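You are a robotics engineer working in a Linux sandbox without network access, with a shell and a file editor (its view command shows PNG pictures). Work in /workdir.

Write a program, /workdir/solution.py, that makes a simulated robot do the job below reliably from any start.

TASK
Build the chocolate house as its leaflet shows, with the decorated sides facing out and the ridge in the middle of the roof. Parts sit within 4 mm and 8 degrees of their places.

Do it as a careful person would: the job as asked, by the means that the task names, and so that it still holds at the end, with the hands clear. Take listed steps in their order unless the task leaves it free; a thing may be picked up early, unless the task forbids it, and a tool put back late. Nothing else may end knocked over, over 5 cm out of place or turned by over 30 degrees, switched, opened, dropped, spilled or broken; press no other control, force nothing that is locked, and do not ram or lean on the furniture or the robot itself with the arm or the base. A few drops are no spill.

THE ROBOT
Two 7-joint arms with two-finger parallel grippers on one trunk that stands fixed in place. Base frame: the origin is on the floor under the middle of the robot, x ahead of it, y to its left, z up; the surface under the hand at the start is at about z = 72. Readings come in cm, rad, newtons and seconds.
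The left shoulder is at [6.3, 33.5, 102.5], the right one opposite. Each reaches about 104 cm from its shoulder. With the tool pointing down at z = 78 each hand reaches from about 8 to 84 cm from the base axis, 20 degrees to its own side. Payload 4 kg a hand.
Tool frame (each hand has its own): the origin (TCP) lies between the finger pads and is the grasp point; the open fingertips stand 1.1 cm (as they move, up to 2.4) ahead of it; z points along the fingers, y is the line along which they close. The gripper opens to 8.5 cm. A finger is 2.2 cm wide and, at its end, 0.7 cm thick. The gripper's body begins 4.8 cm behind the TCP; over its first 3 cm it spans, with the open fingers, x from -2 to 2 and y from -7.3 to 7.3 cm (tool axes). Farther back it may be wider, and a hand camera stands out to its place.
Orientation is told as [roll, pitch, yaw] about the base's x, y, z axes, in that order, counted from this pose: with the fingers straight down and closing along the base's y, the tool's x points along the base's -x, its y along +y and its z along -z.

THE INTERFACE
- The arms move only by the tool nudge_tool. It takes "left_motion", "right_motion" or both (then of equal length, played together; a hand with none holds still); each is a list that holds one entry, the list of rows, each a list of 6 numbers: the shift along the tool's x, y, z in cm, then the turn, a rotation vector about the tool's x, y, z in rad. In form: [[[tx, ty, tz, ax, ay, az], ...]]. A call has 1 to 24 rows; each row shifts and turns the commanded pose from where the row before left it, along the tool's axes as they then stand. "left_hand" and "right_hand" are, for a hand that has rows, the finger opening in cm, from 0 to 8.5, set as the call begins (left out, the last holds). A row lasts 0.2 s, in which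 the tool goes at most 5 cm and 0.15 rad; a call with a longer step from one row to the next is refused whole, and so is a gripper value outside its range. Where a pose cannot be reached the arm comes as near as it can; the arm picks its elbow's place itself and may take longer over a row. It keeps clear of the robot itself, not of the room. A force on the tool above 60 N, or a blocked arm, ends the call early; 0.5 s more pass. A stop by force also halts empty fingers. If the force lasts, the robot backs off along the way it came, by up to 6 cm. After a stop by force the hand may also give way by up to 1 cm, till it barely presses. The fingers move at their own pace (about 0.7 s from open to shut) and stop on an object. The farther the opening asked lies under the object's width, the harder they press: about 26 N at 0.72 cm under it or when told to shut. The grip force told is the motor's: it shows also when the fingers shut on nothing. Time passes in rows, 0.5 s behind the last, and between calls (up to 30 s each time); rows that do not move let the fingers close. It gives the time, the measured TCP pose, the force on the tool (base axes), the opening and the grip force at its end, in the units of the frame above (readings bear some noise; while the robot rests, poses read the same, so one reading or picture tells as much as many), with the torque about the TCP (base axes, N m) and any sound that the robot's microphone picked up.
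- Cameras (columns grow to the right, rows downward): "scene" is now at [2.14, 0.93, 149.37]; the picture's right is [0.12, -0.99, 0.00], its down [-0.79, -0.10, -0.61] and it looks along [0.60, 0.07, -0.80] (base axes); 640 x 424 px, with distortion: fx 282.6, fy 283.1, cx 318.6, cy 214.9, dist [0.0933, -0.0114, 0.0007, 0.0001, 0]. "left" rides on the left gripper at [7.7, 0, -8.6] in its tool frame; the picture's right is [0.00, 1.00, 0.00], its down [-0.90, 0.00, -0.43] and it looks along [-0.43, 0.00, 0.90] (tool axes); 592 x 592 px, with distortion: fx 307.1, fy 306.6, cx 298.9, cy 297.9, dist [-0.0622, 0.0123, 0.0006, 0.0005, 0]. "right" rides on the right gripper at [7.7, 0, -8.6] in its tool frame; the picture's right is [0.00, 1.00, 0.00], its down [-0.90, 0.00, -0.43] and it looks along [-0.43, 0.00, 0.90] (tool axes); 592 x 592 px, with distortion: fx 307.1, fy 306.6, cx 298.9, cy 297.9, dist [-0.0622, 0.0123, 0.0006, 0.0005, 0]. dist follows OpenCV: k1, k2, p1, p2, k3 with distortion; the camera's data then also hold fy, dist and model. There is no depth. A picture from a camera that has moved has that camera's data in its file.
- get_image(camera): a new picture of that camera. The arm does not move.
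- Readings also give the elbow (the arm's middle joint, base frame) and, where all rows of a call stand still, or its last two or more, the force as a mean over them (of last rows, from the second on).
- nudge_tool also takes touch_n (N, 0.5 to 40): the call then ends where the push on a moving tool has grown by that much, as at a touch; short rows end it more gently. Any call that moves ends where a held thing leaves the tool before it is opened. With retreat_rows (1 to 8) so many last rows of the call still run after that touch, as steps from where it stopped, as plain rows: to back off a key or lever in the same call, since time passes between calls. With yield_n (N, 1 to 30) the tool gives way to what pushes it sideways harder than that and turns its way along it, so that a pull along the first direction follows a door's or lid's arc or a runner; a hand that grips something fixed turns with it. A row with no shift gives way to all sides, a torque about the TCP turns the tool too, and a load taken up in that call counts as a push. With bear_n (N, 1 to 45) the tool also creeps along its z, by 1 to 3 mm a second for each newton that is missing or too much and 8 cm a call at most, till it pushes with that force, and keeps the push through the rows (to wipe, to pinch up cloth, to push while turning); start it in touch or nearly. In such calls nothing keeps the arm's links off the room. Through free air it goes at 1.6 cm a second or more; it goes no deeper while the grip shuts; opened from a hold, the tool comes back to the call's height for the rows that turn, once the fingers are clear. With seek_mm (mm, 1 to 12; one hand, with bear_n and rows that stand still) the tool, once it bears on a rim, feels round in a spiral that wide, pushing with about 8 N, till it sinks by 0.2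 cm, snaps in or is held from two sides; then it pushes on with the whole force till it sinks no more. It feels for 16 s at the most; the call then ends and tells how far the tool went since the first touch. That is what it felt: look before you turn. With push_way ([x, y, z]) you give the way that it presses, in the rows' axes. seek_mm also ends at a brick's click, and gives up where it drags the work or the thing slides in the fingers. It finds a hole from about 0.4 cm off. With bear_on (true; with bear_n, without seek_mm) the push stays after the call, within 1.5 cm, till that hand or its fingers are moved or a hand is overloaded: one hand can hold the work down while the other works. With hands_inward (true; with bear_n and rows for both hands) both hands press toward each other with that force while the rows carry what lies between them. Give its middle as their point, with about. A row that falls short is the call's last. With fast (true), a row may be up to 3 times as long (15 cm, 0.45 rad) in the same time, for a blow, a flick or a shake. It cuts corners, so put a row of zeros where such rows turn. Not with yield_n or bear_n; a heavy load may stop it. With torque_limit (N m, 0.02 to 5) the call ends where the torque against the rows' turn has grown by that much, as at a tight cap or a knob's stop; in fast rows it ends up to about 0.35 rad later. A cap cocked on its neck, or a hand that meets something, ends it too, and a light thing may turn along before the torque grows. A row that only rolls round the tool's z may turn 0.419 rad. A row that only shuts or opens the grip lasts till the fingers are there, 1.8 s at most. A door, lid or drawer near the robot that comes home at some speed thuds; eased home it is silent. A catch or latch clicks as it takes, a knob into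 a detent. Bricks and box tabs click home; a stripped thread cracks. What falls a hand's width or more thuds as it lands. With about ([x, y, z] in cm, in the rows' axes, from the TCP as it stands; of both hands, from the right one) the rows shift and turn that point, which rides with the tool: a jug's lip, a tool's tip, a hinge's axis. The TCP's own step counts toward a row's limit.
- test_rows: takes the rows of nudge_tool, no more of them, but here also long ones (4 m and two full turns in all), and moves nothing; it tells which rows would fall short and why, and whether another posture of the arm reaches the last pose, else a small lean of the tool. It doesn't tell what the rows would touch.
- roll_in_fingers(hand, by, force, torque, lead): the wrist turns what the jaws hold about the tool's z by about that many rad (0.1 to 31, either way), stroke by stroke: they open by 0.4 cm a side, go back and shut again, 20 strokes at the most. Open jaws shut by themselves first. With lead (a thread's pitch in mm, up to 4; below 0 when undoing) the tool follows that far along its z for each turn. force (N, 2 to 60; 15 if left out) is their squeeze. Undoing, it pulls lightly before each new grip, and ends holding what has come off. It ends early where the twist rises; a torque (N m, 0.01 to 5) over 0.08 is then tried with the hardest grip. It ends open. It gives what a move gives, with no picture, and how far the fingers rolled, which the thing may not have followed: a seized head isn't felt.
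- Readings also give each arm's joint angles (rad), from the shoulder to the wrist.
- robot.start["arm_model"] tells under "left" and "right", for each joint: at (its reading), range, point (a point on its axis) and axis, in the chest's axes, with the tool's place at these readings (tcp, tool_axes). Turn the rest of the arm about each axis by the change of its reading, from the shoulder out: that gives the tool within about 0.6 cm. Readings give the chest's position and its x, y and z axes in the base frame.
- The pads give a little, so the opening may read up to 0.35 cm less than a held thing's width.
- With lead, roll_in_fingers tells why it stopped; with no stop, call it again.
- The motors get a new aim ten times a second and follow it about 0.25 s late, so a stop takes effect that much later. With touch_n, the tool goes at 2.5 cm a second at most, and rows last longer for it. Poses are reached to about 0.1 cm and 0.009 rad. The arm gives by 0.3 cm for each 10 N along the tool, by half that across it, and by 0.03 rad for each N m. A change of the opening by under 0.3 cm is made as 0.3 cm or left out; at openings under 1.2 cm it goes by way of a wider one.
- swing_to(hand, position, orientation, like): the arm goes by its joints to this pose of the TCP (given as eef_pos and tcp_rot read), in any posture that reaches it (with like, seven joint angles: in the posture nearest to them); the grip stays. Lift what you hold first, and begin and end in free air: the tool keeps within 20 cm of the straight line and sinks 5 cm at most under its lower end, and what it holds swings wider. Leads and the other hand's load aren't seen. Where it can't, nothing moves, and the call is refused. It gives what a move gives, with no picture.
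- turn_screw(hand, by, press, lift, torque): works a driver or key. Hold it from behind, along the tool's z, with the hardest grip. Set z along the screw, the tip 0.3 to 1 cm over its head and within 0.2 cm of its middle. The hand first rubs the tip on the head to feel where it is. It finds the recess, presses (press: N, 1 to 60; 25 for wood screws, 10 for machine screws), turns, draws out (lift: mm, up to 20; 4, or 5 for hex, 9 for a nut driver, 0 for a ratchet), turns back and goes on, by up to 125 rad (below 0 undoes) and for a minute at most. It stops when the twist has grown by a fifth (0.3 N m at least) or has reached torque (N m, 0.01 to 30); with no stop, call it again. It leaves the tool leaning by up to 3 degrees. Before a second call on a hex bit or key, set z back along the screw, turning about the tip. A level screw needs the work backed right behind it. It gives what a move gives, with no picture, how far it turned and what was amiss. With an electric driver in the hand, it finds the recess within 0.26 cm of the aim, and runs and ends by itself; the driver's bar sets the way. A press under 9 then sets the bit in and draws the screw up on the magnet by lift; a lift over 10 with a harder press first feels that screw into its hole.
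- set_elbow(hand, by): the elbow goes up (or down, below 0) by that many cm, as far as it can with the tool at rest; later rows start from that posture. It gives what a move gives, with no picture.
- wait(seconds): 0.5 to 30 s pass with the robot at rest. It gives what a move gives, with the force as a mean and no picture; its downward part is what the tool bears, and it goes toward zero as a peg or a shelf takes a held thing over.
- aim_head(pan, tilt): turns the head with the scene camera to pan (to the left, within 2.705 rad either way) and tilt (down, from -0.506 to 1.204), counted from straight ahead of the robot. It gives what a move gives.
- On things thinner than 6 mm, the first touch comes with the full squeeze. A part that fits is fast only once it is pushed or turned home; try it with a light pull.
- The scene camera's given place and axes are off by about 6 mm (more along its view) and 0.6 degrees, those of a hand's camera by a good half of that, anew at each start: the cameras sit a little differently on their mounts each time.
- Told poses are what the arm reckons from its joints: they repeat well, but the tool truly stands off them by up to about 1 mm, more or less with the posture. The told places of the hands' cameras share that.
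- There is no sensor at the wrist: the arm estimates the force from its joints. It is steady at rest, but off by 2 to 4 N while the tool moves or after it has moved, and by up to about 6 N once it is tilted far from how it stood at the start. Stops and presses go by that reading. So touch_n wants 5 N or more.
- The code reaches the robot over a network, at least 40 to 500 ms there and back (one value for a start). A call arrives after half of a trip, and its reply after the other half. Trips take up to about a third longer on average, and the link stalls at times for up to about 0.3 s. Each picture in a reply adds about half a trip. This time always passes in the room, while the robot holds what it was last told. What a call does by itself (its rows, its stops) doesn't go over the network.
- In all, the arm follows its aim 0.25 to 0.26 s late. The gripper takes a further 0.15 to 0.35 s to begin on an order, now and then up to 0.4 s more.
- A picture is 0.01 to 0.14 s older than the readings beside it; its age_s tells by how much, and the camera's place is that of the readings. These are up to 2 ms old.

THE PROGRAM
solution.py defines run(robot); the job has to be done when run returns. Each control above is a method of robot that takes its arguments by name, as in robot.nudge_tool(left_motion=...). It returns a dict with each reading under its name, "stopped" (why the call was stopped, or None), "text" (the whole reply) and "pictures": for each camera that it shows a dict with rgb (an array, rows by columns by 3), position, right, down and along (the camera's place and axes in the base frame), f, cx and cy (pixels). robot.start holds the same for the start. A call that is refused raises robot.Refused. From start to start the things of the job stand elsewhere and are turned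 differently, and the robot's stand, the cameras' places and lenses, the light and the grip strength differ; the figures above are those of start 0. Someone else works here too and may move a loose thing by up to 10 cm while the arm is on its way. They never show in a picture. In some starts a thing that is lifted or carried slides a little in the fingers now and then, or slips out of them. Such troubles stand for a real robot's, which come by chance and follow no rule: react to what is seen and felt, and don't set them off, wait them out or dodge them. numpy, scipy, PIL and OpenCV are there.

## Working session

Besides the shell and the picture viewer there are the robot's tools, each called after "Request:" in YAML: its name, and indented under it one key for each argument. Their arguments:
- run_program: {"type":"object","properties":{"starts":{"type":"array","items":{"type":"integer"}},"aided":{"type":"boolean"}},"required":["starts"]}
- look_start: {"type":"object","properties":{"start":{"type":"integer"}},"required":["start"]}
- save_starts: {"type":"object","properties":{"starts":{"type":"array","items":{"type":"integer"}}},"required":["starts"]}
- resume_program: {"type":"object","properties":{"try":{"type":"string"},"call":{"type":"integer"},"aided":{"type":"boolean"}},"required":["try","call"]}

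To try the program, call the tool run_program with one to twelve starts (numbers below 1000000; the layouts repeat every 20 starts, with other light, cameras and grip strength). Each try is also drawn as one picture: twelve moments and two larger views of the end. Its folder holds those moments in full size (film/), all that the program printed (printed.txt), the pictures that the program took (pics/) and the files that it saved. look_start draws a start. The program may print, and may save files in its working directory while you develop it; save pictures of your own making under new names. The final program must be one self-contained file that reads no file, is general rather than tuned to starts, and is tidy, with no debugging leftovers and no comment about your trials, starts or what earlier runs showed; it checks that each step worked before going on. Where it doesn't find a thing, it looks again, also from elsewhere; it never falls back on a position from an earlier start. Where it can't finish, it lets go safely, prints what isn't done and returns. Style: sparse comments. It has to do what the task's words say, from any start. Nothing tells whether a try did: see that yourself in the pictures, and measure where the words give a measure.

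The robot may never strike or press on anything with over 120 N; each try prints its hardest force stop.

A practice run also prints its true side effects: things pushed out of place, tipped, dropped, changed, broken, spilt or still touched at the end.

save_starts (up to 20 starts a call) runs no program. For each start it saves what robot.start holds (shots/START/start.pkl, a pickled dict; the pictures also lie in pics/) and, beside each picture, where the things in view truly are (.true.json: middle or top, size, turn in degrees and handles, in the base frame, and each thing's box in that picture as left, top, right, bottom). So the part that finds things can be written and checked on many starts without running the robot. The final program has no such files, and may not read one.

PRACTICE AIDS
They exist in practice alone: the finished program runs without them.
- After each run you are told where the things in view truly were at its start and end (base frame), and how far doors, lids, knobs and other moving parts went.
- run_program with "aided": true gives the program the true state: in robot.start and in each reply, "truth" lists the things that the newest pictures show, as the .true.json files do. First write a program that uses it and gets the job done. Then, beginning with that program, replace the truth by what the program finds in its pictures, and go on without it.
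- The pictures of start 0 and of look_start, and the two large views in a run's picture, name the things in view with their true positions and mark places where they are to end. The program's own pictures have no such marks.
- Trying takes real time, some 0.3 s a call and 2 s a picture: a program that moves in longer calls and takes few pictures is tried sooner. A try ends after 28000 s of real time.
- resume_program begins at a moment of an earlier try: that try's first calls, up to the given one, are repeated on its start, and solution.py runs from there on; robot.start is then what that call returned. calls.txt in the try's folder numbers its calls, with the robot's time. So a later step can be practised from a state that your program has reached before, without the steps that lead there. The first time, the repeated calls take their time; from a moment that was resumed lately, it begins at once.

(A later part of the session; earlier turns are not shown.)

```bash
cd /workdir; cat src/b_vision.py src/c_arm.py
```

```text
# ---------------------------------------------------------------- seeing

# Colours of the materials where they face up, for a table of the first colour.
COLOURS = np.array([(200, 150, 60), (60, 35, 25), (105, 60, 30), (125, 75, 48), (38, 22, 12), (205, 165, 60),
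                    (175, 140, 95), (205, 195, 160), (90, 115, 25), (190, 85, 90), (220, 180, 90),
                    (200, 198, 188), (20, 20, 20), (100, 100, 100)], float)
GAMMA = 1.3


def shaded(material, upward):
    return COLOURS[material] * (0.62 + 0.38 * np.clip(upward, -0.5, 1))[..., None]


class Picture:
    """A picture with its camera; mount and slack are the corrections of the camera's told pose."""

    def __init__(self, data, mount=None):
        self.rgb = np.asarray(data["rgb"], np.float32)
        self.focal = np.array([data["f"], data.get("fy", data["f"])])
        self.centre = np.array([data["cx"], data["cy"]])
        self.dist = np.array(data.get("dist", [0] * 5), float)
        axes = Rot.from_matrix(np.array([data["right"], data["down"], data["along"]]).T).as_matrix()
        self.told = frame(axes, data["position"])
        self.mount = mount or Thing("mount", np.eye(4))
        self.slack = Thing("slack", np.eye(4))

    @property
    def pose(self):
        return self.told @ self.mount.local @ self.slack.local

    def project(self, P):
        T = self.pose
        C = (P - T[:3, 3]) @ T[:3, :3]
        x, y = np.moveaxis(np.clip(C[..., :2] / np.maximum(C[..., 2:], 1e-3), -1.6, 1.6), -1, 0)
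        k1, k2, p1, p2, k3 = self.dist
        r = x * x + y * y
        g = 1 + r * (k1 + r * (k2 + r * k3))
        return np.stack([x * g + 2 * p1 * x * y + p2 * (r + 2 * x * x),
                         y * g + p1 * (r + 2 * y * y) + 2 * p2 * x * y], -1) * self.focal + self.centre

    def rays(self, pixels):
        xy = cv2.undistortPoints(((pixels - self.centre) / self.focal).reshape(-1, 1, 2), np.eye(3), self.dist)[:, 0]
        return unit(np.c_[xy, np.ones(len(xy))] @ self.pose[:3, :3].T)

    def shows(self, pixels, margin=3):
        return ((pixels > margin) & (pixels < np.array(self.rgb.shape[1::-1]) - 1 - margin)).all(-1)

    def sample(self, pixels):
        return cv2.remap(self.rgb, pixels.astype(np.float32), None, cv2.INTER_CUBIC, borderMode=cv2.BORDER_REPLICATE)


class Edges:
    """The points of the things' outlines that a picture should show, and how well each offset across them fits."""

    STEP = 0.25

    def __init__(self, picture, things, scene):
        self.picture, self.things = picture, things
        self.local = np.vstack([t.shape.points for t in things])
        self.which = np.repeat(np.arange(len(things)), [len(t.shape.points) for t in things])
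        P = self.points()
        pixels = picture.project(P)
        along = picture.project(P + 0.01 * np.vstack([t.shape.tangents @ t.pose[:3, :3].T for t in things])) - pixels
        eye = picture.pose[:3, 3]
        distance = norm(P - eye, axis=1)
        self.normal = unit(along)[:, ::-1] * (1, -1)
        keep = picture.shows(pixels, 5) & (norm(along, axis=1) * distance > 0.003 * picture.focal[0])
        keep[0] |= not keep.any()
        pixels, distance = pixels[keep], distance[keep]
        self.select(keep)
        probes = pixels + np.array([-1.0, 1.0, -5.0, 5.0])[:, None, None] * self.normal
        index, depth, material, upward = (a.reshape(4, -1) for a in trace(
            [(t.shape, t.pose) for t in scene], eye, picture.rays(probes)))
        own = np.array([scene.index(t) for t in things])[self.which]
        on_edge = ((index[:2] == own) & (abs(depth[:2] - distance) < 0.15 + 0.012 * distance)).any(0)
        colour = shaded(material, upward)
        contrast = colour[1] - colour[0]
        keep = (on_edge & (depth[:2].min(0) > distance - 0.3 - 0.02 * distance) & (material < ROBOT).all(0)
                & (material[0] != material[1]) & picture.shows(pixels, 5))
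        self.select(keep)
        self.pixels, self.contrast = pixels[keep], unit(contrast[keep])

    def select(self, keep):
        self.local, self.which, self.normal = self.local[keep], self.which[keep], self.normal[keep]

    def points(self):
        T = np.array([t.pose for t in self.things])[self.which]
        return np.einsum("nij,nj->ni", T[:, :3, :3], self.local) + T[:, :3, 3]

    def offsets(self):
        return ((self.picture.project(self.points()) - self.pixels) * self.normal).sum(1)

    def strength(self, reach):
        """The colour step per pixel at the offsets -reach..reach, counted as far as it goes the expected way."""
        if not len(self.pixels):
            return np.zeros((0, round(2 * reach / self.STEP) + 1))
        s = np.arange(-reach - 2, reach + 2.01, self.STEP)
        line = self.pixels[:, None] + s[:, None] * self.normal[:, None]
        side = self.normal[:, None, ::-1] * (1, -1)
        profile = sum(self.picture.sample(line + k * side) for k in (-1, 0, 1)) / 3
        light = (np.maximum(profile, 0) / 255) ** GAMMA
        step = gaussian_filter1d(light, 0.6 / self.STEP, axis=1, order=1)[:, 8:-8] / self.STEP
        agree = (unit(np.gradient(profile, axis=1)[:, 8:-8]) * self.contrast[:, None]).sum(2)
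        level = np.maximum(light.mean((1, 2)), 0.003) ** (1 / GAMMA)
        slope = 255 / GAMMA * level ** (1 - GAMMA) / (0.5 + 1.3 * level)
        return norm(step, axis=2) * np.clip(0.6 + 0.6 * agree, 0.1, 1) * slope[:, None]

    def measure(self, reach):
        """The offset of the best edge near each point, and its strength."""
        S = self.strength(reach)
        peak = np.zeros_like(S)
        peak[:, 1:-1] = S[:, 1:-1] * (S[:, 1:-1] >= S[:, :-2]) * (S[:, 1:-1] > S[:, 2:])
        s = np.linspace(-reach, reach, S.shape[1])
        k = (peak / (1 + (1.5 * s / reach) ** 2)).argmax(1).clip(1, len(s) - 2)
        i = np.arange(len(k))
        a, b, c = S[i, k - 1], S[i, k], S[i, k + 1]
        return s[k] + self.STEP * np.clip((a - c) / (2 * (a - 2 * b + c) - 1e-9), -1, 1), peak[i, k]


def spread(xyz, degrees):
    return np.r_[np.broadcast_to(xyz, 3), np.radians(np.broadcast_to(degrees, 3))] + 1e-6


def fit(pictures, things, scene, free, search=None):
    """Moves the free nodes (node: spread of its pose) till the things' edges lie on those in the pictures.
    Returns, for each thing, the share of its edge points that were found, and their number."""
    nodes, start = list(free), [n.local for n in free]
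    sigma = np.concatenate([free[n] for n in nodes])

    def set_to(x):
        for k, node in enumerate(nodes):
            node.local = start[k] @ twist((x * sigma)[6 * k:6 * k + 6])

    def linearise(x):
        set_to(x)
        edges = [Edges(p, things, scene) for p in pictures]
        J = np.zeros((sum(len(e.pixels) for e in edges), len(x)))
        for k in np.nonzero(sigma > 2e-6)[0]:
            set_to(x + 0.01 * np.eye(len(x))[k])
            J[:, k] = np.concatenate([e.offsets() for e in edges]) / 0.01
        set_to(x)
        return edges, J

    x = np.zeros(len(sigma))
    if search:
        edges, J = linearise(x)
        x = coarse_search(edges, J, np.repeat([n in search for n in nodes], 6))
    for reach in (5, 3, 2, 2):
        edges, J = linearise(x)
        offset, strength = (np.concatenate(a) for a in zip(*[e.measure(reach) for e in edges]))
        trust = np.clip((strength - 2) / 10, 0, 1) / 0.6 ** 2
        step = np.zeros(len(x))
        for scale in (reach / 2, reach / 3, reach / 4, reach / 4, reach / 5):
            w = trust / (1 + ((offset - J @ step) / scale) ** 2) ** 2
            step = np.linalg.solve((J.T * w) @ J + np.eye(len(x)), (J.T * w) @ offset - x)
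        x = x + step
    set_to(x)
    found = (abs(offset - J @ step) < 1.0) & (strength > 3)
    which = np.concatenate([e.which for e in edges])
    return {t: (found[which == k].sum(), (which == k).sum()) for k, t in enumerate(things)}


def coarse_search(edges, J, active):
    """The linearised pose change, within about three spreads, that puts most points on edges."""
    if not len(J):
        return np.zeros(J.shape[1])
    reach = int(np.clip(3 * np.percentile(norm(J[:, active], axis=1), 90), 6, 60))
    S = np.vstack([e.strength(reach) for e in edges])
    pick = np.linspace(0, len(J) - 1, min(len(J), 400)).astype(int)
    S, J = (S / (S + 10))[pick], J[pick]
    rng = np.random.default_rng(0)
    tries, width, blur = np.zeros((1, J.shape[1])), 1.4, reach / 10
    for count in (4000, 1500, 1500, 1000, 1000, 600):
        field = gaussian_filter1d(S, max(blur, 0.7) / Edges.STEP, axis=1)
        field = np.pad(field - field.mean(1, keepdims=True), ((0, 0), (1, 1)))
        tries = np.vstack([tries, tries[rng.integers(len(tries), size=count)]
                           + rng.normal(size=(count, J.shape[1])) * width * active])
        k = np.rint((tries @ J.T + reach) / Edges.STEP + 1).astype(int).clip(0, field.shape[1] - 1)
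        score = field[np.arange(len(J)), k].mean(1) - 0.001 * (tries ** 2).sum(1)
        tries = tries[np.argsort(-score)[:max(5, count // 100)]]
        width, blur = min(width * 0.55, 0.4), blur * 0.6
    return tries[0]


# ---------------------------------------------------------------- arms

class Dropped(Trouble):
    """The held part has left the fingers."""


def limb(a, b, radius):
    ball = unit(np.array([v for v in product((-1, 0, 1), repeat=3) if np.abs(v).sum() in (1, 3)], float)) * radius
    return Shape([(ROBOT, np.vstack([a + ball, b + ball]))], 2.0)


class Arm:
    EASY = np.array([0, 0.5, 0, 1.5, 0, 1.0, 0])
    PARKED = np.array([-0.45, 0.1, 0, 1.75, 0, 1.29, 0])

    def __init__(self, robot, side):
        self.robot, self.side, self.other = robot, side, None
        start, model = robot.start, robot.start["arm_model"][side]
        chest = frame(np.array(start["chest axes"]).T, start["chest position"])
        self.zero, self.limits = np.array(model["at"]), np.array(model["range"])
        self.points, self.axes = apply(chest, model["point"]), unit(np.array(model["axis"]) @ chest[:3, :3].T)
        self.screws = np.zeros((7, 4, 4))
        self.screws[:, :3, :3] = np.cross(np.eye(3), self.axes[:, None])
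        self.screws[:, :3, 3] = np.cross(self.points, self.axes)
        self.tool = chest @ frame(Rot.from_matrix(np.array(model["tool_axes"]).T).as_matrix(), model["tcp"])
        self.links = [Thing("limb", np.eye(4), shape=limb(self.points[k], self.points[k + 2], 6.8), berth=1.0)
                      for k in (1, 3)]
        self.hand = Thing("hand", np.eye(4), berth=2.0)
        self.mount = Thing("mount", np.eye(4))
        self.held = self.grip = None
        self.read(start)
        self.camera = inv(self.pose) @ Picture(start["pictures"][side]).told

    @property
    def pose(self):
        return self.hand.local

    def read(self, reply):
        turned, position, self.width, joints = (reply[f"{self.side}_{key}"] for key in (
            "tcp_rot", "eef_pos", "width", "joint angles"))
        self.hand.local = frame(Rot.from_euler("xyz", turned).as_matrix() @ DOWN, position)
        self.hand.shape = gripper(round(float(np.clip(self.width, 0, 8.5)), 1))
        self.joints = np.array(joints)
        for link, M in zip(self.links, self.forward(self.joints[None])[1][0, [2, 4]]):
            link.local = M

    def forward(self, q):
        """The tool's pose at each set of joint angles, and how the links have moved."""
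        angle = (q - self.zero)[..., None, None]
        M = np.eye(4) + np.sin(angle) * self.screws + (1 - np.cos(angle)) * (self.screws @ self.screws)
        for j in range(1, 7):
            M[:, j] = M[:, j - 1] @ M[:, j]
        return M[:, 6] @ self.tool, M

    def solve(self, poses, like=None):
        """Joint angles for each pose, and how far they are from their limits (below 0: out of reach)."""
        poses = np.reshape(poses, (-1, 4, 4))
        q = np.zeros((len(poses), 7)) + (self.EASY if like is None else like)
        low, high = self.limits.T
        free = np.array([0] * 6 + [10.0 if like is None else 0])
        for k in range(40 if like is None else 20):
            T, M = self.forward(q)
            error = np.c_[(poses - T)[:, :3, 3] / 30,
                          Rot.from_matrix(poses[:, :3, :3] @ T[:, :3, :3].transpose(0, 2, 1)).as_rotvec()]
            moving = M @ self.screws @ undone(M)
            Jt = np.concatenate([(moving @ T[:, None, :, 3:])[..., :3, 0] / 30, moving[..., [2, 0, 1], [1, 2, 0]]], 2)
            J = Jt.transpose(0, 2, 1)
            ease = (np.array([0.1, 0.05, 0.5, 0.05, 0.1, 0.1, 0.02]) * (self.EASY - q)
                    + np.maximum(0, low + 0.5 - q) - np.maximum(0, q - high + 0.5)) * (like is None and 3 < k < 32)
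            step = ease + (Jt @ np.linalg.solve(J @ Jt + 2e-3 * np.eye(6), error[..., None] - J @ ease[..., None]))[..., 0]
            if like is not None and abs(error).max() < 1e-4:
                break
            q = np.clip(q + step * np.minimum(1, 0.5 / (abs(step).max(1, keepdims=True) + 1e-9)), low - free, high + free)
            q[:, 6] = (q[:, 6] + np.pi) % (2 * np.pi) - np.pi
        margin = np.minimum(q - low - (0, 0, 0, 0.2, 0, 0, 0), high - q)
        return q, np.where(norm(error, axis=1) < 0.004, margin.min(1), -1.0)

    def bodies(self, poses, q, opening=None, load=None):
        """The arm's shapes with their poses; load is a carried shape with its pose in the tool's frame."""
        poses, M = np.reshape(poses, (-1, 4, 4)), self.forward(np.reshape(q, (-1, 7)))[1]
        bodies = [(self.hand.shape if opening is None else gripper(opening), poses)]
        if load:
            bodies.append((load[0], poses @ load[1]))
        return bodies + [(self.links[0].shape, M[:, 2]), (self.links[1].shape, M[:, 4])]

    @property
    def load(self):
        return self.held and (self.held.shape, inv(self.pose) @ self.held.pose)

    def call(self, control, **arguments):
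        """Returns whether the motion ran to its end."""
        reply = getattr(self.robot, control)(**arguments)
        for arm in (self, self.other):
            arm.read(reply)
        for arm in (self, self.other):
            if arm.held and arm.width < 0.25:
                part = arm.let_go()
                part.lost = True
                raise Dropped(f"the {part.name} slipped out of the fingers")
        return not reply["stopped"]

    def move(self, poses, step=4.0, opening=None, **options):
        """Leads the tool through the poses in rows of at most step cm; returns whether it got there."""
        rows, at = [], self.pose
        for T in np.reshape(poses, (-1, 4, 4)):
            v = untwist(inv(at) @ T)
            count = int(max(norm(v[:3]) / step, norm(v[3:]) / min(0.14, 0.06 * step))) + 1
            rows += [np.r_[Rot.from_rotvec(-v[3:] * k / count).apply(v[:3]), v[3:]] / count for k in range(count)]
            at = T
        if opening is not None:
            options[f"{self.side}_hand"] = opening
        return all(self.call("nudge_tool", **{f"{self.side}_motion": [np.array(rows[k:k + 24]).tolist()]}, **options)
                   for k in range(0, len(rows), 24))

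    def swing(self, T, q):
        try:
            return self.call("swing_to", hand=self.side, position=T[:3, 3].tolist(), like=q.tolist(),
                             orientation=Rot.from_matrix(T[:3, :3] @ DOWN).as_euler("xyz").tolist())
        except self.robot.Refused:
            return False

    def set_fingers(self, opening):
        self.call("nudge_tool", **{f"{self.side}_motion": [[[0.0] * 6] * 4], f"{self.side}_hand": opening})

    def let_go(self):
        part, self.held = self.held, None
        part.attach(None)
        return part

    def picture(self):
        return Picture(self.robot.get_image(camera=self.side)["pictures"][self.side], self.mount)
```

```bash
cd /workdir; cat src/d_plan.py
```

```text
# ---------------------------------------------------------------- planning

class Grip:
    """The tool's pose on a part, the width it closes to, and the shift that frees the fingers."""

    def __init__(self, tip, ahead, closing, width, away):
        self.pose = frame(np.array([np.cross(closing, ahead), closing, ahead]).T, tip - fingertip(width) * ahead)
        self.width, self.opening = width, round(min(8.5, width + 1.4), 1)
        self.away = shift(*(away @ self.pose[:3, :3]))
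        self.cost = 0.0


X, Y, Z = np.eye(3)
# For each part: the axis along which the fingers close, the width there, and the middle of what they press on.
PINCHES = {
    "wall": [(Y, 0.6, (0, 0, 2.0)), (Z, 5.7, (0, 0, 2.05))],
    "gable": [(Y, 0.6, (0, 0, 4.0)), (X, 6.0, (0, 0, -0.4))],
    "door": [(X, 2.8, (0, 0, 2.1))],
    "roof slab": [(Y, 0.6, (0, 0, 2.0)), (Z, 6.9, (0, 0, 2.65))],
    "ridge": [(X, 2.2, (0, 0, 4.0)), (Y, 2.2, (0, 0, 4.0))],
    "tree": [(X, 3.6, (0, 0, 0.8)), (Y, 3.6, (0, 0, 0.8))],
    "fence": [(X, 6.2, (0, 0, 1.3))],
}


def pad_contact(shape, grip):
    """The area with which the weaker pad lies on the part."""
    tip = fingertip(grip.width)
    pad = np.array(list(product(np.arange(-1, 1.05, 0.1), [0], tip - np.arange(0.1, 3.3, 0.1))))
    areas = []
    for side in (-1, 1):
        P = apply(grip.pose, pad + side * (grip.width / 2 - 0.15) * Y)
        inside = np.maximum.reduceat(P @ shape.planes[:, :3].T + shape.planes[:, 3], shape.starts, axis=1).min(1) < 0
        areas.append(0.01 * inside.sum() * (inside[pad[:, 2] > tip - 1.6].any()))
    return min(areas)


@lru_cache(maxsize=None)
def grips(name):
    shape, found = SHAPES[name], []
    for closing, width, middle in PINCHES[name]:
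        first = -Z if closing is not Z else Y
        for degrees in range(-180, 180, 15):
            ahead = Rot.from_rotvec(np.radians(degrees) * closing).apply(first)
            across = np.cross(closing, ahead)
            if width < 1:
                outline = middle - ahead * (20 - shape.cast(middle - 20 * ahead, ahead[None])[0][0])
                away = 4.0 * Z + abs(ahead[0]) * Z if abs(degrees) <= 45 else -4.5 * ahead
                tips = [outline + 3.0 * ahead] * (abs(degrees) <= 105)
            else:
                away = -3.5 * ahead
                tips = [middle + a * ahead + b * across for a in (1.3, 0.9, 0.5, 0.2, -0.2) for b in (0, -0.7, 0.7)]
            for tip in tips:
                pair = [Grip(tip, ahead, side * closing, width, away) for side in (-1, 1)]
                area = pad_contact(shape, pair[0])
                if area > 0.25 and gap(gripper(round(width + 0.3, 1)), pair[0].pose, shape, np.eye(4), 0.1) > 0.05:
                    for grip in pair:
                        grip.cost = 0.8 / area + 0.3 * abs((tip - middle) @ across) * (width > 1)
                    found += pair
    return found


class Seat:
    """A pose in which a part is to be let go, the pose it then comes to rest in, and the way there."""

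    def __init__(self, board, local, rest, name, lead=(0, 0, 0), cost=0.0):
        self.board, self.local, self.rest, self.cost = board, local, rest, cost
        self.depth = 0.0 if name in ("roof slab", "ridge") and board.name == "base" else TAB
        self.lead = np.array(lead)

    @property
    def pose(self):
        return self.board.pose @ self.local

    @property
    def hover(self):
        return raised(self.pose, 1.25 if self.depth else 0.9)

    @property
    def entry(self):
        return shift(*(self.board.pose[:3, :3] @ self.lead)) @ raised(self.hover, 0.3)


def seats(base, name, place):
    if name == "roof slab":
        return [Seat(base, place @ propped(a), place, name, cost=a / 40) for a in (0, 10, 21, 27, 33)]
    lead = 0.6 * unit((place[:3, 3] - HOUSE_Y * Y) * (1, 1, 0))
    return [Seat(base, T, T, name, lead) for T in (place @ turn("z", a) for a in SYMMETRY.get(name, [0]))]


def effort(arm, poses):
    """Joint angles for the tool's poses, and how awkward each is."""
    lean = np.degrees(np.arccos(np.clip(-poses[:, 2, 2], -1, 1)))
    q, margin = np.zeros((len(poses), 7)), np.zeros(len(poses))
    if (lean < 100).any():
        q[lean < 100], margin[lean < 100] = arm.solve(poses[lean < 100])
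    cost = (lean / 50) ** 2 + 12 * np.maximum(0, 0.45 - margin) ** 2 + 3 * np.maximum(0, q[:, 0] - 0.6) ** 2
    return q, np.where(margin > 0.05, cost, np.inf)


def squeeze_cost(arm, T, beyond, grip, q, obstacles):
    """What it costs to work at T: the open fingers come or go there, and the tool also passes the poses beyond."""
    way = np.array([T, *between(T, T @ grip.away, 3), *beyond])
    joints, margin = arm.solve(way[[0, 3, -1]], q)
    if margin.min() < 0.03:
        return np.inf
    room = clearance(arm.bodies(way, joints[0], grip.opening), obstacles, 0.7)
    return np.inf if room < 0.07 else 4 * (0.7 - room) ** 2


def cheapest(bounds, extra, patience=3000):
    """The index and total of the least bounds[index] + extra(index), asking for as few extras as it can."""
    best, least = None, np.inf
    for flat in np.argsort(bounds, axis=None)[:patience]:
        index = np.unravel_index(flat, bounds.shape)
        if bounds[index] >= least - 0.1:
            break
        total = bounds[index] + extra(*index)
        if total < least:
            best, least = index, total
    return best, least


class Plan:
    """An arm and a grip with which a part goes from where it is to one of the seats."""

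    def __init__(self, arm, part, choices, obstacles):
        self.arm, self.part = arm, part
        held = arm.held is part
        options = [arm.grip] if held else grips(part.name)
        G = np.array([inv(part.pose) @ arm.pose] if held else [g.pose for g in options])
        _, first, alike = np.unique(G[:, :3, :3].round(3).reshape(-1, 9) + 0.0, True, True, axis=0)

        def efforts(T):
            return [a[alike.ravel()] for a in effort(arm, T @ G[first])]

        # A plate has play in its slot: leaning it there gives the arm some more reach.
        leans = (0, -4, 4, -7, 7) if part.name in ("gable", "roof slab") and part.parent and not held else (0,)
        starts = [part.pose @ turn("x", lean) for lean in leans]
        pick_q, pick = zip(*[efforts(T) if not held else ([arm.joints], np.zeros(1)) for T in starts])
        put_q, put = zip(*[efforts(seat.pose) for seat in choices])
        pick = np.array(pick) + [g.cost for g in options] + np.abs(leans)[:, None] / 4
        put = np.array(put) + [[seat.cost] for seat in choices] + abs(part.pose[1, 3] - arm.points[1, 1]) / 40
        others = [t for t in obstacles if t is not part]

        @lru_cache(maxsize=None)
        def picking(k, g):
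            T = starts[k] @ G[g]
            return 0.0 if held else squeeze_cost(arm, T, [raised(T, 1.5)], options[g], pick_q[k][g], others)

        @lru_cache(maxsize=None)
        def putting(s, g):
            seat = choices[s]
            return squeeze_cost(arm, seat.pose @ G[g], [seat.entry @ G[g]], options[g], put_q[s][g], others)

        best, self.cost = cheapest(pick[:, None] + put, lambda k, s, g: picking(k, g) + (
            putting(s, g) if picking(k, g) < np.inf else 0))
        if best:
            k, s, g = best
            self.grip, self.lean, self.seat = options[g], leans[k], choices[s]
            self.pick_q, self.put_q = pick_q[k][g], put_q[s][g]


def exits(arm, T, q, obstacles, berth, opening=None, height=0.0):
    """Poses in free air that the tool gets to in a straight line from T, those nearest to the height first."""
    ahead = np.arctan2(*(arm.points[1] - T[:3, 3])[1::-1])
    sideways = [(0, 0)] + [(r * np.cos(ahead + a), r * np.sin(ahead + a))
                           for r, angles in ((3.5, (0, 1, -1, 2, -2, 3)), (8, (0, 1, -1)), (14, (0,))) for a in angles]
    steps = sorted(((*side, up) for side in sideways for up in (0, 2.5, 5, 8, 11, 15, 20)),
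                   key=lambda s: 1.5 * norm(s[:2]) + abs(s[2] - height) + 9 * (s[2] < height))
    ends = np.array([shift(*step) @ T for step in steps])
    needed = min(0.4, clearance(arm.bodies(T, q, opening, arm.load), obstacles, 0.5) - 0.05)
    for end, joints, margin in zip(ends, *arm.solve(ends, q)):
        if margin > 0 and clearance(arm.bodies(end, joints, opening, arm.load), obstacles, berth) >= berth:
            way = between(T, end, int(apart(T, end)[0]) + 1)
            if clearance(arm.bodies(way, [q, joints], opening, arm.load), obstacles, 0.5) >= needed:
                yield end, joints


def sweep(arm, start, q0, end, q1):
    """The tool's poses, and the joint angles, on the way by the joints from one posture to another."""
    count = int(max(apart(start, end)[0] / 1.9, apart(start, end)[1] / 3.8, abs(q1 - q0).max() / 0.065)) + 1
    share = np.arange(count + 1)[:, None] / count
    q = q0 + share * (q1 - q0)
    T = arm.forward(q)[0]
    a, b = untwist(inv(T[0]) @ start), untwist(inv(T[-1]) @ end)
    return np.array([t @ twist(a + s * (b - a)) for t, s in zip(T, share)]), q


def route(arm, goal, q, obstacles, opening=None):
    """A clear way through free air from near the tool to near the goal, and the posture at its end."""
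    berth = 1.5 if arm.held else 2.5
    outs = list(islice(exits(arm, arm.pose, arm.joints, obstacles, berth), 0, 24, 3))
    ins = list(islice(exits(arm, goal, q, obstacles, berth, opening), 0, 24, 3))
    pairs = sorted(product(outs, ins), key=lambda p: apart(arm.pose, p[0][0])[0] + apart(goal, p[1][0])[0])
    parked = arm.forward(arm.PARKED[None])[0][0], arm.PARKED
    for via in ([], [parked]):
        for out, into in pairs:
            stops = [out, *via, into]
            poses, joints = (np.concatenate(a) for a in zip(*[sweep(arm, *a, *b) for a, b in zip(stops, stops[1:])]))
            if clearance(arm.bodies(poses, joints, opening, arm.load), obstacles, berth) >= berth - 0.3:
                return np.array([*poses[:-1:2], poses[-1]]), into[1]
    return None


def viewpoints(arm, target, distances, elevations):
    """Poses of the tool from which its camera sees the target beside the fingers, the easiest first."""
    poses = np.array([shift(*target) @ turn("z", azimuth) @ turn("y", -90 - elevation) @ turn("z", roll)
                      @ shift(z=-distance) @ turn("x", -12) @ inv(arm.camera)
                      for azimuth, elevation, distance, roll in product(
                          range(0, 360, 20), elevations, distances, range(0, 360, 90))])
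    q, cost = effort(arm, poses)
    return [(poses[k], q[k], cost[k]) for k in np.argsort(cost) if cost[k] < np.inf]
```

```bash
cd /workdir; cat src/e_build.py src/z_dev.py
```

```text
# ---------------------------------------------------------------- building

def level(thing):
    """Puts a thing's model flat on the table."""
    T = thing.local
    thing.local = spot(T[0, 3], T[1, 3], np.degrees(np.arctan2(T[1, 0], T[0, 0])), TABLE_Z - thing.shape.low[2])


def share(found, things):
    hits, total = np.sum([found[t] for t in things], 0)
    return hits / (total + 8)


def near(A, B, distance, degrees):
    return all(np.less(apart(A, B), (distance, degrees)))


class Builder:
    def __init__(self, robot):
        self.robot = robot
        self.arms = left, right = Arm(robot, "left"), Arm(robot, "right")
        left.other, right.other = right, left
        self.things, self.base, self.built = [], None, []

    # ---- getting about

    def room(self):
        return [t for t in self.things if not t.lost]

    def scene(self):
        return self.room() + [t for arm in self.arms for t in (arm.hand, *arm.links)]

    def obstacles(self, arm):
        return [t for t in self.room() if t is not arm.held] + [arm.other.hand, *arm.other.links]

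    def travel(self, arm, goal, q, opening=None):
        way = route(arm, goal, q, self.obstacles(arm), opening)
        for mover in (arm.other, arm, arm.other):
            if way is None and not mover.held and self.park(mover):
                way = route(arm, goal, q, self.obstacles(arm), opening)
        if way is None:
            raise Trouble(f"no clear way for the {arm.side} arm")
        poses, joints = way
        if not near(arm.pose, poses[0], 0.5, 2) and not arm.move(poses[0], step=2.0):
            raise Trouble(f"the {arm.side} arm met something")
        if not arm.move(poses[1:], opening=opening):
            raise Trouble(f"the {arm.side} arm met something")
        if not near(arm.pose, poses[-1], 0.6, 2.5) or (not arm.held and abs(arm.joints - joints).max() > 0.6):
            arm.swing(poses[-1], joints)
        if not near(arm.pose, poses[-1], 0.6, 2.5):
            raise Trouble(f"the {arm.side} arm fell short")
        if not near(arm.pose, goal, 0.5, 2):
            self.creep(arm, goal)

    def creep(self, arm, poses):
        if not arm.move(poses, step=0.5, touch_n=9):
            raise Trouble(f"the {arm.side} hand touched something")

    def park(self, arm):
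        """Takes the arm out to its side; returns whether it had to move."""
        goal = arm.forward(arm.PARKED[None])[0][0]
        if near(arm.pose, goal, 3, 10):
            return False
        way = route(arm, goal, arm.PARKED, self.obstacles(arm))
        return way is not None and arm.move(way[0])

    def watch(self, arm, part, pose, closing, keep_off):
        """Brings the arm's camera to where it sees the part well once that is at the pose."""
        obstacles = self.obstacles(arm) + keep_off
        ghost = Thing(part.name, pose)
        scene = [t for t in self.room() if t is not part] + keep_off[:1] + [ghost]
        target = apply(pose, part.shape.centre * (1, 1, 0.5))

        def view(T):
            eye = (T @ arm.camera)[:3, 3]
            camera = copy(self.lens[arm])
            camera.told = T @ arm.camera
            seen = len(Edges(camera, [ghost], scene + [Thing("hand", T, shape=gripper(8.5))]).pixels)
            return (seen + 5) * (0.35 + abs(unit(eye - target) @ closing)) / norm(eye - target)

        best = []
        for T, q, cost in [(arm.pose, arm.joints, None)] * (arm.width > 8) + viewpoints(arm, target, (27, 35), (28, 42)):
            aside = (apply(T, -20 * Z) - target)[1] * np.sign(arm.points[1, 1])
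            if aside > 16 and clearance(arm.bodies(T, q, 8.5), obstacles, 4) >= 4:
                best.append((view(T) * (1.3 if cost is None else 1 / (1 + 0.15 * cost + 0.05 * norm(q - arm.joints))), T, q))
            if len(best) == 40:
                break
        for _, T, q in sorted(best, key=lambda b: -b[0])[:6]:
            if T is arm.pose:
                return
            if route(arm, T, q, self.obstacles(arm), 8.5):
                return self.travel(arm, T, q, 8.5)
        self.park(arm)

    # ---- measuring

    def measure(self, pictures, board, reach=0.15, loose={}):
        """Fits the board with all on it, as the first picture's arm reckons, and the loose nodes.
        Raises Trouble if the board is not where it was believed to be."""
        things = [t for t in self.room() if t.rides_on(board)]
        level(board)
        free = {board: spread((reach, reach, 0.12), (0.25, 0.25, 4 * reach)),
                **{p.slack: spread(0.15, 0.25) for p in pictures[1:]}}
        steady = [t for t in things if not any(t.rides_on(node) for node in loose)] or things
        found = fit(pictures, steady, self.scene(), free, [board] * (reach > 0.2))
        if share(found, steady) < 0.4:
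            raise Trouble(f"the {board.name} is not where it was")
        if loose:
            moving = [t for t in self.room() if any(t.rides_on(node) for node in loose)]
            found.update(fit(pictures, moving, self.scene(), loose, list(loose)))
        return found

    def calibrate(self, arm):
        """Finds how the hand's camera sits on its mount, from pictures of the base with the wrist rolled."""
        centre = self.base.pose[:3, 3]
        ahead = unit(unit((centre - arm.points[1]) * (1, 1, 0)) * 0.4 - Z)
        across = unit(np.cross(ahead, Z))
        T = frame(np.array([np.cross(across, ahead), across, ahead]).T, centre - 19 * ahead)
        options = np.array([T, T @ turn("z", 180)])
        joints = arm.solve(options)[0]
        k = abs(joints[:, 6]).argmin()
        pictures = []
        for roll in (-75, 0, 75):
            goal = options[k] @ turn("z", roll)
            self.travel(arm, goal, arm.solve(goal)[0][0], 8.5)
            pictures.append(arm.picture())
            self.measure(pictures[-1:], self.base, 0.8)
            pictures[-1].base = self.base.local
        self.lens[arm] = pictures[0]
        for picture in pictures:
            picture.slack.local = inv(picture.pose) @ self.base.local @ inv(picture.base) @ picture.pose
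        seen_from = [inv(self.base.pose) @ p.pose for p in pictures]
        spreads = np.r_[spread(0.4, 0.5), spread((2, 2, 0.06), (0.3, 0.3, 5))]
        level(self.base)

        def errors(x):
            mount, base = twist(x[:6] * spreads[:6]), self.base.pose @ twist(x[6:] * spreads[6:])
            return np.concatenate([x] + [untwist(inv(p.told @ mount) @ base @ S) / spread(0.04, 0.1)
                                         for p, S in zip(pictures, seen_from)])

        x = least_squares(errors, np.zeros(12)).x
        arm.mount.local = twist(x[:6] * spreads[:6])
        self.base.local = self.base.local @ twist(x[6:] * spreads[6:])

    # ---- handling

    def take(self, plan, seat):
        arm, part, grip = plan.arm, plan.part, plan.grip
        board = part.parent or part

        def tool():
            return part.pose @ turn("x", plan.lean) @ grip.pose

        opening = min(8.5, round(grip.opening + 0.25 * abs(plan.lean), 1))
        before, T = part.pose, tool() @ grip.away
        for goal, q in exits(arm, T, arm.solve(T, plan.pick_q)[0][0], self.obstacles(arm)[:-3], 2.5, opening, 8):
            break
        else:
            raise Trouble(f"no way to the {part.name}")
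        self.travel(arm, goal, q, opening)
        self.post_watcher(plan, seat)
        self.measure([arm.picture()], board, 0.6)
        if not near(part.pose, before, 2, 8):
            return
        arm.move(between(arm.pose, tool() @ grip.away, 2)[0], step=2.0)
        self.creep(arm, [tool() @ grip.away, tool()])
        self.measure([arm.picture()], board, 0.25)
        if not near(arm.pose, tool(), 1.0, 5):
            raise Trouble(f"the {part.name} has moved")
        if not near(arm.pose, tool(), 0.12, 1):
            arm.move(tool(), step=0.5)
        arm.set_fingers(0.0)
        if abs(arm.width - grip.width) > 0.35:
            self.release(arm, grip)
            raise Trouble(f"the fingers missed the {part.name}")
        part.local = part.local @ turn("x", plan.lean)
        self.clasp(arm, part, grip)
        arm.move(shift(*1.5 * (part.pose[:3, 2] if part.parent else Z)) @ arm.pose, step=0.6)

    def clasp(self, arm, part, grip):
        """The part rides with the hand from now on, squared by the pads."""
        pads = Thing("pads", shift(z=fingertip(grip.width) - 1.2), arm.hand)
        ideal = inv(grip.pose)
        off = untwist(inv(pads.pose) @ part.pose @ inv(ideal) @ pads.local) * (1, 0, 1, 0, 1, 0)
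        part.parent, part.local = pads, twist(off) @ inv(pads.local) @ ideal
        arm.held, arm.grip = part, grip

    def release(self, arm, grip):
        if arm.held:
            arm.let_go()
        arm.set_fingers(grip.opening)
        arm.move(arm.pose @ grip.away, step=0.6)

    def post_watcher(self, plan, seat):
        arm, G = plan.arm, plan.grip.pose
        end = seat.hover @ G
        poses, joints = sweep(arm, arm.pose, arm.joints, raised(end, 6), plan.put_q)
        stops = [(end, plan.put_q), *zip(poses[::-5], joints[::-5])]
        keep_off = [Thing("ghost", T[0], shape=shape) for P, q in stops for shape, T in arm.bodies(P, q, plan.grip.opening)]
        self.watch(arm.other, plan.part, seat.hover, end[:3, 1], keep_off)

    def check_hold(self, arm, board, reach):
        """Measures the board and how the part lies in the fingers."""
        part = arm.held
        slide = spread((reach, 0.05, reach), (0.4, 10 * reach, 0.5))
        found = self.measure([arm.picture(), arm.other.picture()], board, reach, {part.parent: slide})
        if share(found, [part]) < 0.3:
            raise Trouble(f"the {part.name} is not seen in the fingers")

    def put(self, plan, choices):
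        arm, part, seat = plan.arm, plan.part, plan.seat

        def tool(pose):
            return pose @ inv(part.pose) @ arm.pose

        T = tool(seat.entry)
        for goal, q in exits(arm, T, arm.solve(T, plan.put_q)[0][0], self.obstacles(arm)[:-3], 1.5, None, 2.5):
            break
        else:
            raise Trouble(f"no way for the {part.name}")
        self.travel(arm, goal, q)
        self.check_hold(arm, seat.board, 0.6)
        self.creep(arm, [tool(seat.entry), tool(seat.hover)])
        for attempt in range(6):
            for _ in range(3):
                self.check_hold(arm, seat.board, 0.25)
                close = near(part.pose, seat.hover, 0.25, 1.5)
                arm.move(tool(seat.hover), step=0.5)
                if close:
                    break
            arm.move(tool(raised(seat.pose, 0.0 if seat.depth else 0.08)), step=0.2, touch_n=6)
            if part.pose[2, 3] - seat.pose[2, 3] < 0.3:
                break
            arm.move(tool(seat.hover), step=0.5)
        else:
            raise Trouble(f"the {part.name} does not go in")
        self.release(arm, arm.grip)
        part.parent, part.local = seat.board, seat.rest
        found = self.measure([arm.other.picture(), arm.picture()], seat.board, 0.25, {part: spread(0.15, 2)})
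        if share(found, [part]) < 0.3 or not near(part.local, seat.rest, 0.35, 6):
            raise Trouble(f"the {part.name} does not sit right")
        part.local = seat.rest

    def choose(self, name, places):
        """The plan for the next part of a step that leaves a good one for the other part."""
        parts = [t for t in self.room() if t.name == name and t not in self.built]
        plans = {(i, k): min((Plan(arm, part, seats(self.base, name, place), self.room()) for arm in self.arms),
                             key=lambda plan: plan.cost)
                 for i, part in enumerate(parts) for k, place in enumerate(places)}

        def total(key):
            rest = plans.get((1 - key[0], 1 - key[1]))
            return plans[key].cost + (0.9 * min(rest.cost, 50) if rest else 0)

        key = min(plans, key=total)
        if plans[key].cost == np.inf:
            raise Trouble(f"no grip for the {name}")
        return plans[key], key[1]

    def build(self):
        self.lens = {}
        self.survey()
        for arm in self.arms:
            self.calibrate(arm)
            self.park(arm)
        for name, places in STEPS:
            places = list(places)
            while places:
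                plan, k = self.choose(name, places)
                self.take(plan, plan.seat)
                if plan.arm.held:
                    self.put(plan, None)
                    self.built.append(plan.part)
                    del places[k]
        for arm in self.arms:
            self.park(arm)


def run(robot):
    Builder(robot).build()

# ---- DEV
import pickle as _pk, time as _tm, traceback as _tb, io as _io
np.set_printoptions(precision=2, suppress=True, linewidth=200)
_D = dict(npic=0, nfit=0, ncall=0, t=0, truth=None)
_log = open("log.txt", "w")
def LOG(*a):
    print("[%d %.0fs]" % (_D["ncall"], _D["t"]), *a, file=_log, flush=True)
_CL = ("Shape", "Thing", "Picture", "Arm", "Builder", "Grip", "Seat", "Plan")
def _plain(o, memo):
    if id(o) in memo: return memo[id(o)]
    if isinstance(o, Shape):
        for n, s in SHAPES.items():
            if s is o: return ("@shape", n)
        if hasattr(o, "key"): return ("@gripper", o.key)
    if isinstance(o, _Robot): return None
    if type(o).__name__ in _CL:
        r = memo[id(o)] = {"@": type(o).__name__}
        for k, v in o.__dict__.items():
            r[k] = ("@rgb", o.idx) if k == "rgb" else None if k.startswith("_") else _plain(v, memo)
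        return r
    if isinstance(o, dict): return {"@dict": [(_plain(k, memo), _plain(v, memo)) for k, v in o.items()]}
    if isinstance(o, (list, tuple)): return [_plain(v, memo) for v in o]
    return None if callable(o) else o
_snaps = open("snaps.pkl", "wb")
def SNAP(tag, **k):
    _D["nfit"] += 1
    _pk.dump((_D["nfit"], tag, _plain(k, {})), _snaps); _snaps.flush()
    return _D["nfit"]
_g0 = gripper
def gripper(o):
    s = _g0(o); s.key = o; return s
_pi = Picture.__init__
def _pinit(self, data, *a):
    _pi(self, data, *a); self.idx = _D["npic"]
Picture.__init__ = _pinit
class _Robot:
    def __init__(s, r): s.r = r; s.start = r.start; s.Refused = r.Refused
    def __getattr__(s, n):
        def f(**k):
            try: o = getattr(s.r, n)(**k)
            except s.Refused as e:
                LOG("  REFUSED", n, e); raise
            _D["ncall"] += 1; _D["t"] = o.get("time", _D["t"])
            if n == "get_image":
                _D["npic"] += 1
                if "truth" in o: _D["truth"] = o["truth"]; SNAP("truth", idx=_D["npic"], truth=repr(o["truth"]))
            else:
                for h in ("left", "right"):
                    if h + "_motion" in k or k.get("hand") == h:
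                        LOG("   ", n[:5], h[0], len(k[h + "_motion"][0]) if h + "_motion" in k else "", np.array(o[h + "_eef_pos"]), "q", np.array(o[h + "_joint angles"]), "w", o[h + "_width"], "F", o[h + "_ft_force"], o["stopped"] or "", o.get("heard") or "")
            return o
        return f
def _wrap(cls, name, pre=None, post=None):
    f = getattr(cls, name) if cls else globals().get(name)
    if f is None: return
    def g(*a, **k):
        c = pre(*a, **k) if pre else None
        t = _tm.time()
        try: r = f(*a, **k)
        except Trouble as e:
            if not getattr(e, "seen", 0): e.seen = 1; LOG("TROUBLE in", name, e); print("[%d] trouble in" % _D["ncall"], name, e)
            raise
        if post: post(c, r, _tm.time() - t, *a, **k)
        return r
    setattr(cls, name, g) if cls else globals().__setitem__(name, g)
def _v(T):
    v = untwist(T); return "%s %s" % (v[:3], np.degrees(v[3:]).round(1))
def _fit_pre(pictures, things, scene, free, search=None):
    return SNAP("fit", pictures=pictures, things=things, scene=scene, free=free, search=search), {n: n.local for n in free}
def _fit_post(c, r, dt, pictures, things, scene, free, search=None):
    LOG(" fit#%d" % c[0], "pics", [p.idx for p in pictures], "%.1fs" % dt, " ".join("%s %d/%d" % (t.name[-5:], *r[t]) for t in things if r[t][1])[:110], "|", "; ".join(n.name[-6:] + " " + _v(inv(c[1][n]) @ n.local) for n in free))
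_wrap(None, "fit", _fit_pre, _fit_post)
_wrap(Builder, "take", lambda s, p, *a: (SNAP("take", b=s, plan=p), LOG("TAKE", p.part.name, p.arm.side, "cost %.1f" % p.cost, "lean", p.lean, "at", p.part.pose[:3, 3], "grip", p.grip.pose[:3, 3], p.grip.pose[:3, 2], p.grip.pose[:3, 1], "q", p.pick_q, "->", p.put_q)))
_wrap(Builder, "put", lambda s, p, *a: (SNAP("put", b=s, plan=p), LOG("PUT", p.part.name, p.seat.board.name, p.seat.local[:3, 3], "q", p.put_q)))
_wrap(Builder, "calibrate", None, lambda c, r, dt, s, arm: LOG("MOUNT", arm.side, _v(arm.mount.local)))
_wrap(Builder, "travel", lambda s, arm, goal, q, *a: LOG("  travel", arm.side, goal[:3, 3], "q", q))
_wrap(Builder, "watch", None, lambda c, r, dt, s, arm, *a: LOG("  watch %.1fs" % dt, (arm.pose @ arm.camera)[:3, 3]))
if not hasattr(Builder, "survey"):
    def _survey(self):
        for arm in self.arms: self.park(arm)
        self.robot.aim_head(pan=0.08, tilt=0.92)
        self.robot.get_image(camera="scene")
        for t in _D["truth"]:
            n = t["name"].replace("chocolate ", "").replace("house ", "")
            if n in ("base", "wall holder", "roof holder", "ridge", "leaflet"):
                h = Thing(n, spot(*t["centre"][:2], t["yaw"], 72 - SHAPES[n].low[2]), berth=1.5 * (n == "leaflet")); self.things.append(h)
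                self.things += [Thing(k, spot(x, y), h) for k, x, y in STOCK.get(n, [])]
                if n == "base": self.base = h
    Builder.survey = _survey
_run = run
def run(robot):
    t0 = _tm.time(); c0 = _tm.process_time()
    try: _run(_Robot(robot))
    except Exception:
        LOG(_tb.format_exc()); print(_tb.format_exc()[-600:])
    print("DEV calls %d pics %d sim %.0fs real %.0fs cpu %.0fs" % (_D["ncall"], _D["npic"], _D["t"], _tm.time() - t0, _tm.process_time() - c0))
```

```bash
cd /workdir; cat dv.py fake.py t2.py mk.sh; ls runs; ls runs/005_start2 | head -30
```

```text
import pickle, json, time, os
for f in sorted(os.listdir('/workdir/src')):
    if f[0] in 'abcdefg' and f.endswith('.py'): exec(compile(open('/workdir/src/'+f).read(),f,'exec'))
np.set_printoptions(precision=2,suppress=True,linewidth=180)
def loadp(p,mount=None):
    o=pickle.load(open(p,'rb')); pic=Picture(list(o['pictures'].values())[0],mount); pic.o=o; pic.cam=list(o['pictures'])[0]; return pic
def save(n,im): cv2.imwrite(n,np.ascontiguousarray(np.clip(im,0,255).astype(np.uint8)[:,:,::-1]))
def tile(ims,n):
    h=max(i.shape[0] for i in ims);w=max(i.shape[1] for i in ims)
    ims=[np.pad(i,((0,h-i.shape[0]),(0,w-i.shape[1]),(0,0))) for i in ims];ims+=[ims[0]*0]*(-len(ims)%n)
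    return np.vstack([np.hstack(ims[i:i+n]) for i in range(0,len(ims),n)])
def overlay(pic,scene,z=2,crop=None,g=.6,dots=None):
    H,W=pic.rgb.shape[:2];x0,y0,x1,y1=crop or (0,0,W,H)
    U,V=np.meshgrid(x0+(np.arange(int((x1-x0)*z))+.5)/z-.5,y0+(np.arange(int((y1-y0)*z))+.5)/z-.5);px=np.stack([U,V],-1)
    im=(np.clip(pic.sample(px),0,255)/255)**g*255
    if scene:
        idx,d,m,up=trace([(t.shape,t.pose) for t in scene],pic.pose[:3,3],pic.rays(px))
        L=(idx*100+m).reshape(U.shape);e=np.zeros(U.shape,bool);e[:-1]|=L[1:]!=L[:-1];e[:,:-1]|=L[:,1:]!=L[:,:-1]
        im[e]=im[e]*.3+np.array([0,255,255])*.7
    im=np.ascontiguousarray(im)
    if dots is not None:
        off,st=dots.measure(2)
        for p,o,s in zip(dots.pixels,off,st):
            cv2.circle(im,(int((p[0]-x0+.5)*z),int((p[1]-y0+.5)*z)),1,(0,255,0) if abs(o)<1 and s>3 else (255,0,0),-1)
    return im
def around(pic,P,r):
    c=pic.project(np.array(P,float));return (int(c[0]-r),int(c[1]-r),int(c[0]+r),int(c[1]+r))
def world(truth):
    S=[]
    for t in truth:
        n=t['name'].replace('chocolate ','').replace('house ','')
        if n in('base','wall holder','roof holder','ridge','leaflet'):
            h=Thing(n,spot(*t['centre'][:2],t['yaw'],72-SHAPES[n].low[2]));S.append(h)
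            S+=[Thing(k,spot(x,y),h) for k,x,y in STOCK.get(n,[])]
    return S
def alltruth(i):
    th={}
    for c in ['scene','left','right']:
        for t in json.load(open(f'/workdir/shots/{i}/pics/000_{c}.true.json'))['things']: th[(t['name'],tuple(t['centre']))]=t
    return list(th.values())
def handthing(st,h,w=None):
    g=Thing('hand',frame(Rot.from_euler('xyz',st[h+'_tcp_rot']).as_matrix()@DOWN,st[h+'_eef_pos']));g.shape=gripper(round(min(8.5,st[h+'_width']),1));return g

import glob,ast
class Run:
    def __init__(s,name):
        s.dir=sorted(glob.glob(f'/workdir/runs/{name}*'))[0];s.snaps={};s.truth={}
        f=open(s.dir+'/snaps.pkl','rb')
        while True:
            try:n,tag,d=pickle.load(f)
            except Exception:break
            s.snaps[n]=(tag,d)
            if tag=='truth':
                d=dict(d['@dict']);s.truth[d['idx']]=ast.literal_eval(d['truth'])
        s.files=[p for p in sorted(glob.glob(s.dir+'/pics/*.png'),key=lambda p:int(os.path.basename(p).split('_')[0])) if not os.path.basename(p).startswith('000')]
    def rgb(s,i): return cv2.imread(s.files[i-1])[:,:,::-1].astype(np.float32)
    def pic(s,i):
        d=json.load(open(s.files[i-1][:-4]+'.json'));d['rgb']=s.rgb(i);p=Picture(d);p.idx=i;return p
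    def get(s,n):
        memo={}
        def un(o):
            if isinstance(o,tuple) and o and isinstance(o[0],str) and o[0][0]=='@':
                return SHAPES[o[1]] if o[0]=='@shape' else gripper(o[1]) if o[0]=='@gripper' else (s.rgb(o[1]) if o[1] else np.zeros((592,592,3),np.float32))
            if isinstance(o,dict):
                if id(o) in memo:return memo[id(o)]
                if '@dict' in o:return {un(k):un(v) for k,v in o['@dict']}
                r=memo[id(o)]=object.__new__(globals()[o['@']])
                for k,v in o.items():
                    if k!='@':r.__dict__[k]=un(v)
                return r
            if isinstance(o,list):return [un(v) for v in o]
            return o
        return un(s.snaps[n][1])
def vv(T):
    v=untwist(T);return "%s %s"%(v[:3],np.degrees(v[3:]).round(1))
def showfit(run,n,z=3,r=110,refit=True,full=False,g=.6):
    k=run.get(n);st={x:x.local for x in k['free']}
    if refit:
        f=fit(**k);print(n,[(t.name,int(a),int(b)) for t,(a,b) in f.items() if b],[(x.name,vv(inv(st[x])@x.local)) for x in st])
    t=k['things'][0];ims=[]
    for p in k['pictures']:
        crop=None if full else around(p,apply(t.pose,t.shape.centre),r)
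        ims.append(overlay(p,k['scene'],z,crop,g,Edges(p,k['things'],k['scene'])))
    return ims
# kinematic stand-in with rendered pictures, to catch plain bugs before a real try
import sys,os,pickle,numpy as np
os.makedirs('/tmp/fake',exist_ok=True);os.chdir('/tmp/fake')
sys.path.insert(0,'/workdir');import solution as S,dv
from solution import *
class Fake:
    class Refused(Exception): pass
    def __init__(s,i):
        s.start=pickle.load(open(f'/workdir/shots/{i}/start.pkl','rb'));s.st=dict(s.start);s.arms={h:Arm(s,h) for h in('left','right')};s.truth=dv.alltruth(i)
    def out(s):
        for h,a in s.arms.items():
            s.st[h+'_eef_pos']=a.pose[:3,3];s.st[h+'_tcp_rot']=Rot.from_matrix(a.pose[:3,:3]@DOWN).as_euler('xyz');s.st[h+'_joint angles']=a.joints;s.st[h+'_width']=a.width
        return dict(s.st)
    def nudge_tool(s,**k):
        for h,a in s.arms.items():
            if h+'_motion' in k:
                assert len(k[h+'_motion'][0])<=24
                if h+'_hand' in k: a.width=k[h+'_hand'] or s.grip
                for r in k[h+'_motion'][0]:
                    assert norm(r[:3])<=5 and norm(r[3:])<=.15
                    a.hand.local=a.pose@twist(r);q,m=a.solve(a.pose,a.joints);a.joints=q[0]
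                    if m[0]<-.5: print('unreach',h,a.pose[:3,3],q)
        return s.out()
    def swing_to(s,hand,position,orientation,like):
        a=s.arms[hand];a.hand.local=frame(Rot.from_euler('xyz',orientation).as_matrix()@DOWN,position);a.joints=np.array(like);print('swing');return s.out()
    def aim_head(s,**k): return s.out()
    def get_image(s,camera):
        d=dict(s.start['pictures'][camera])
        if camera!='scene':
            T=s.arms[camera].pose@s.arms[camera].camera;d.update(position=T[:3,3],right=T[:3,0],down=T[:3,1],along=T[:3,2])
        return dict(pictures={camera:d},truth=s.truth)
S.fit=lambda pictures,things,*a:{t:(90,100) for t in things}
f=Fake(int(sys.argv[1]));t0=S.Builder.take
def take(b,p,*a): f.grip=p.grip.width;return t0(b,p,*a)
S.Builder.take=take
S.run(f)
from dv import *
import sys
class R: pass
for n in PINCHES:
    t=time.time();g=grips(n);print(n,len(g),round(min(x.cost for x in g),2),round(time.time()-t,2),end='; ')
print()
def desc(T):
    return '%3.0f'%np.degrees(np.arccos(min(1,-T[2,2])))
for i in map(int,sys.argv[1:]):
    r=R();r.start=pickle.load(open(f'/workdir/shots/{i}/start.pkl','rb'))
    arms=[Arm(r,s) for s in('left','right')]
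    W=world(alltruth(i));base=[t for t in W if t.name=='base'][0];out=[];t0=time.time()
    for name,places in STEPS:
        parts=[t for t in W if t.name==name];places=list(places)
        while parts:
            P={(a,b):min((Plan(arm,p,seats(base,name,pl),W) for arm in arms),key=lambda p:p.cost) for a,p in enumerate(parts) for b,pl in enumerate(places)}
            k=min(P,key=lambda k:min(P[k].cost,60)+(min(P[1-k[0],1-k[1]].cost,50) if len(parts)>1 else 0));p=P[k]
            if p.cost<np.inf: out.append('%s:%s%.1f(%s%s)'%(name[-4:],p.arm.side[0],p.cost,desc(p.part.pose@p.grip.pose),desc(p.seat.pose@p.grip.pose))+('p%d'%(p.seat.cost*40) if name=='roof slab' else '')+('L%d'%p.lean if p.lean else ''))
            else: out.append(name[-4:]+':XXXX')
            part=parts.pop(k[0]);part.parent=base;part.local=places.pop(k[1])
    print(i,base.pose[:2,3],'%.0fs'%(time.time()-t0),' '.join(out),flush=True)
#!/bin/bash
cd /workdir
if [ "$1" = final ]; then cat src/[a-g]*.py > solution.py; else cat src/[a-g]*.py src/z_dev.py > solution.py; fi
python3 -m py_compile solution.py && wc -l solution.py
002_start0
003_start0
004_start1
005_start0
005_start2
005_start3
calls.txt
film
film.png
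log.txt
pics
printed.txt
snaps.pkl
solution.py
```

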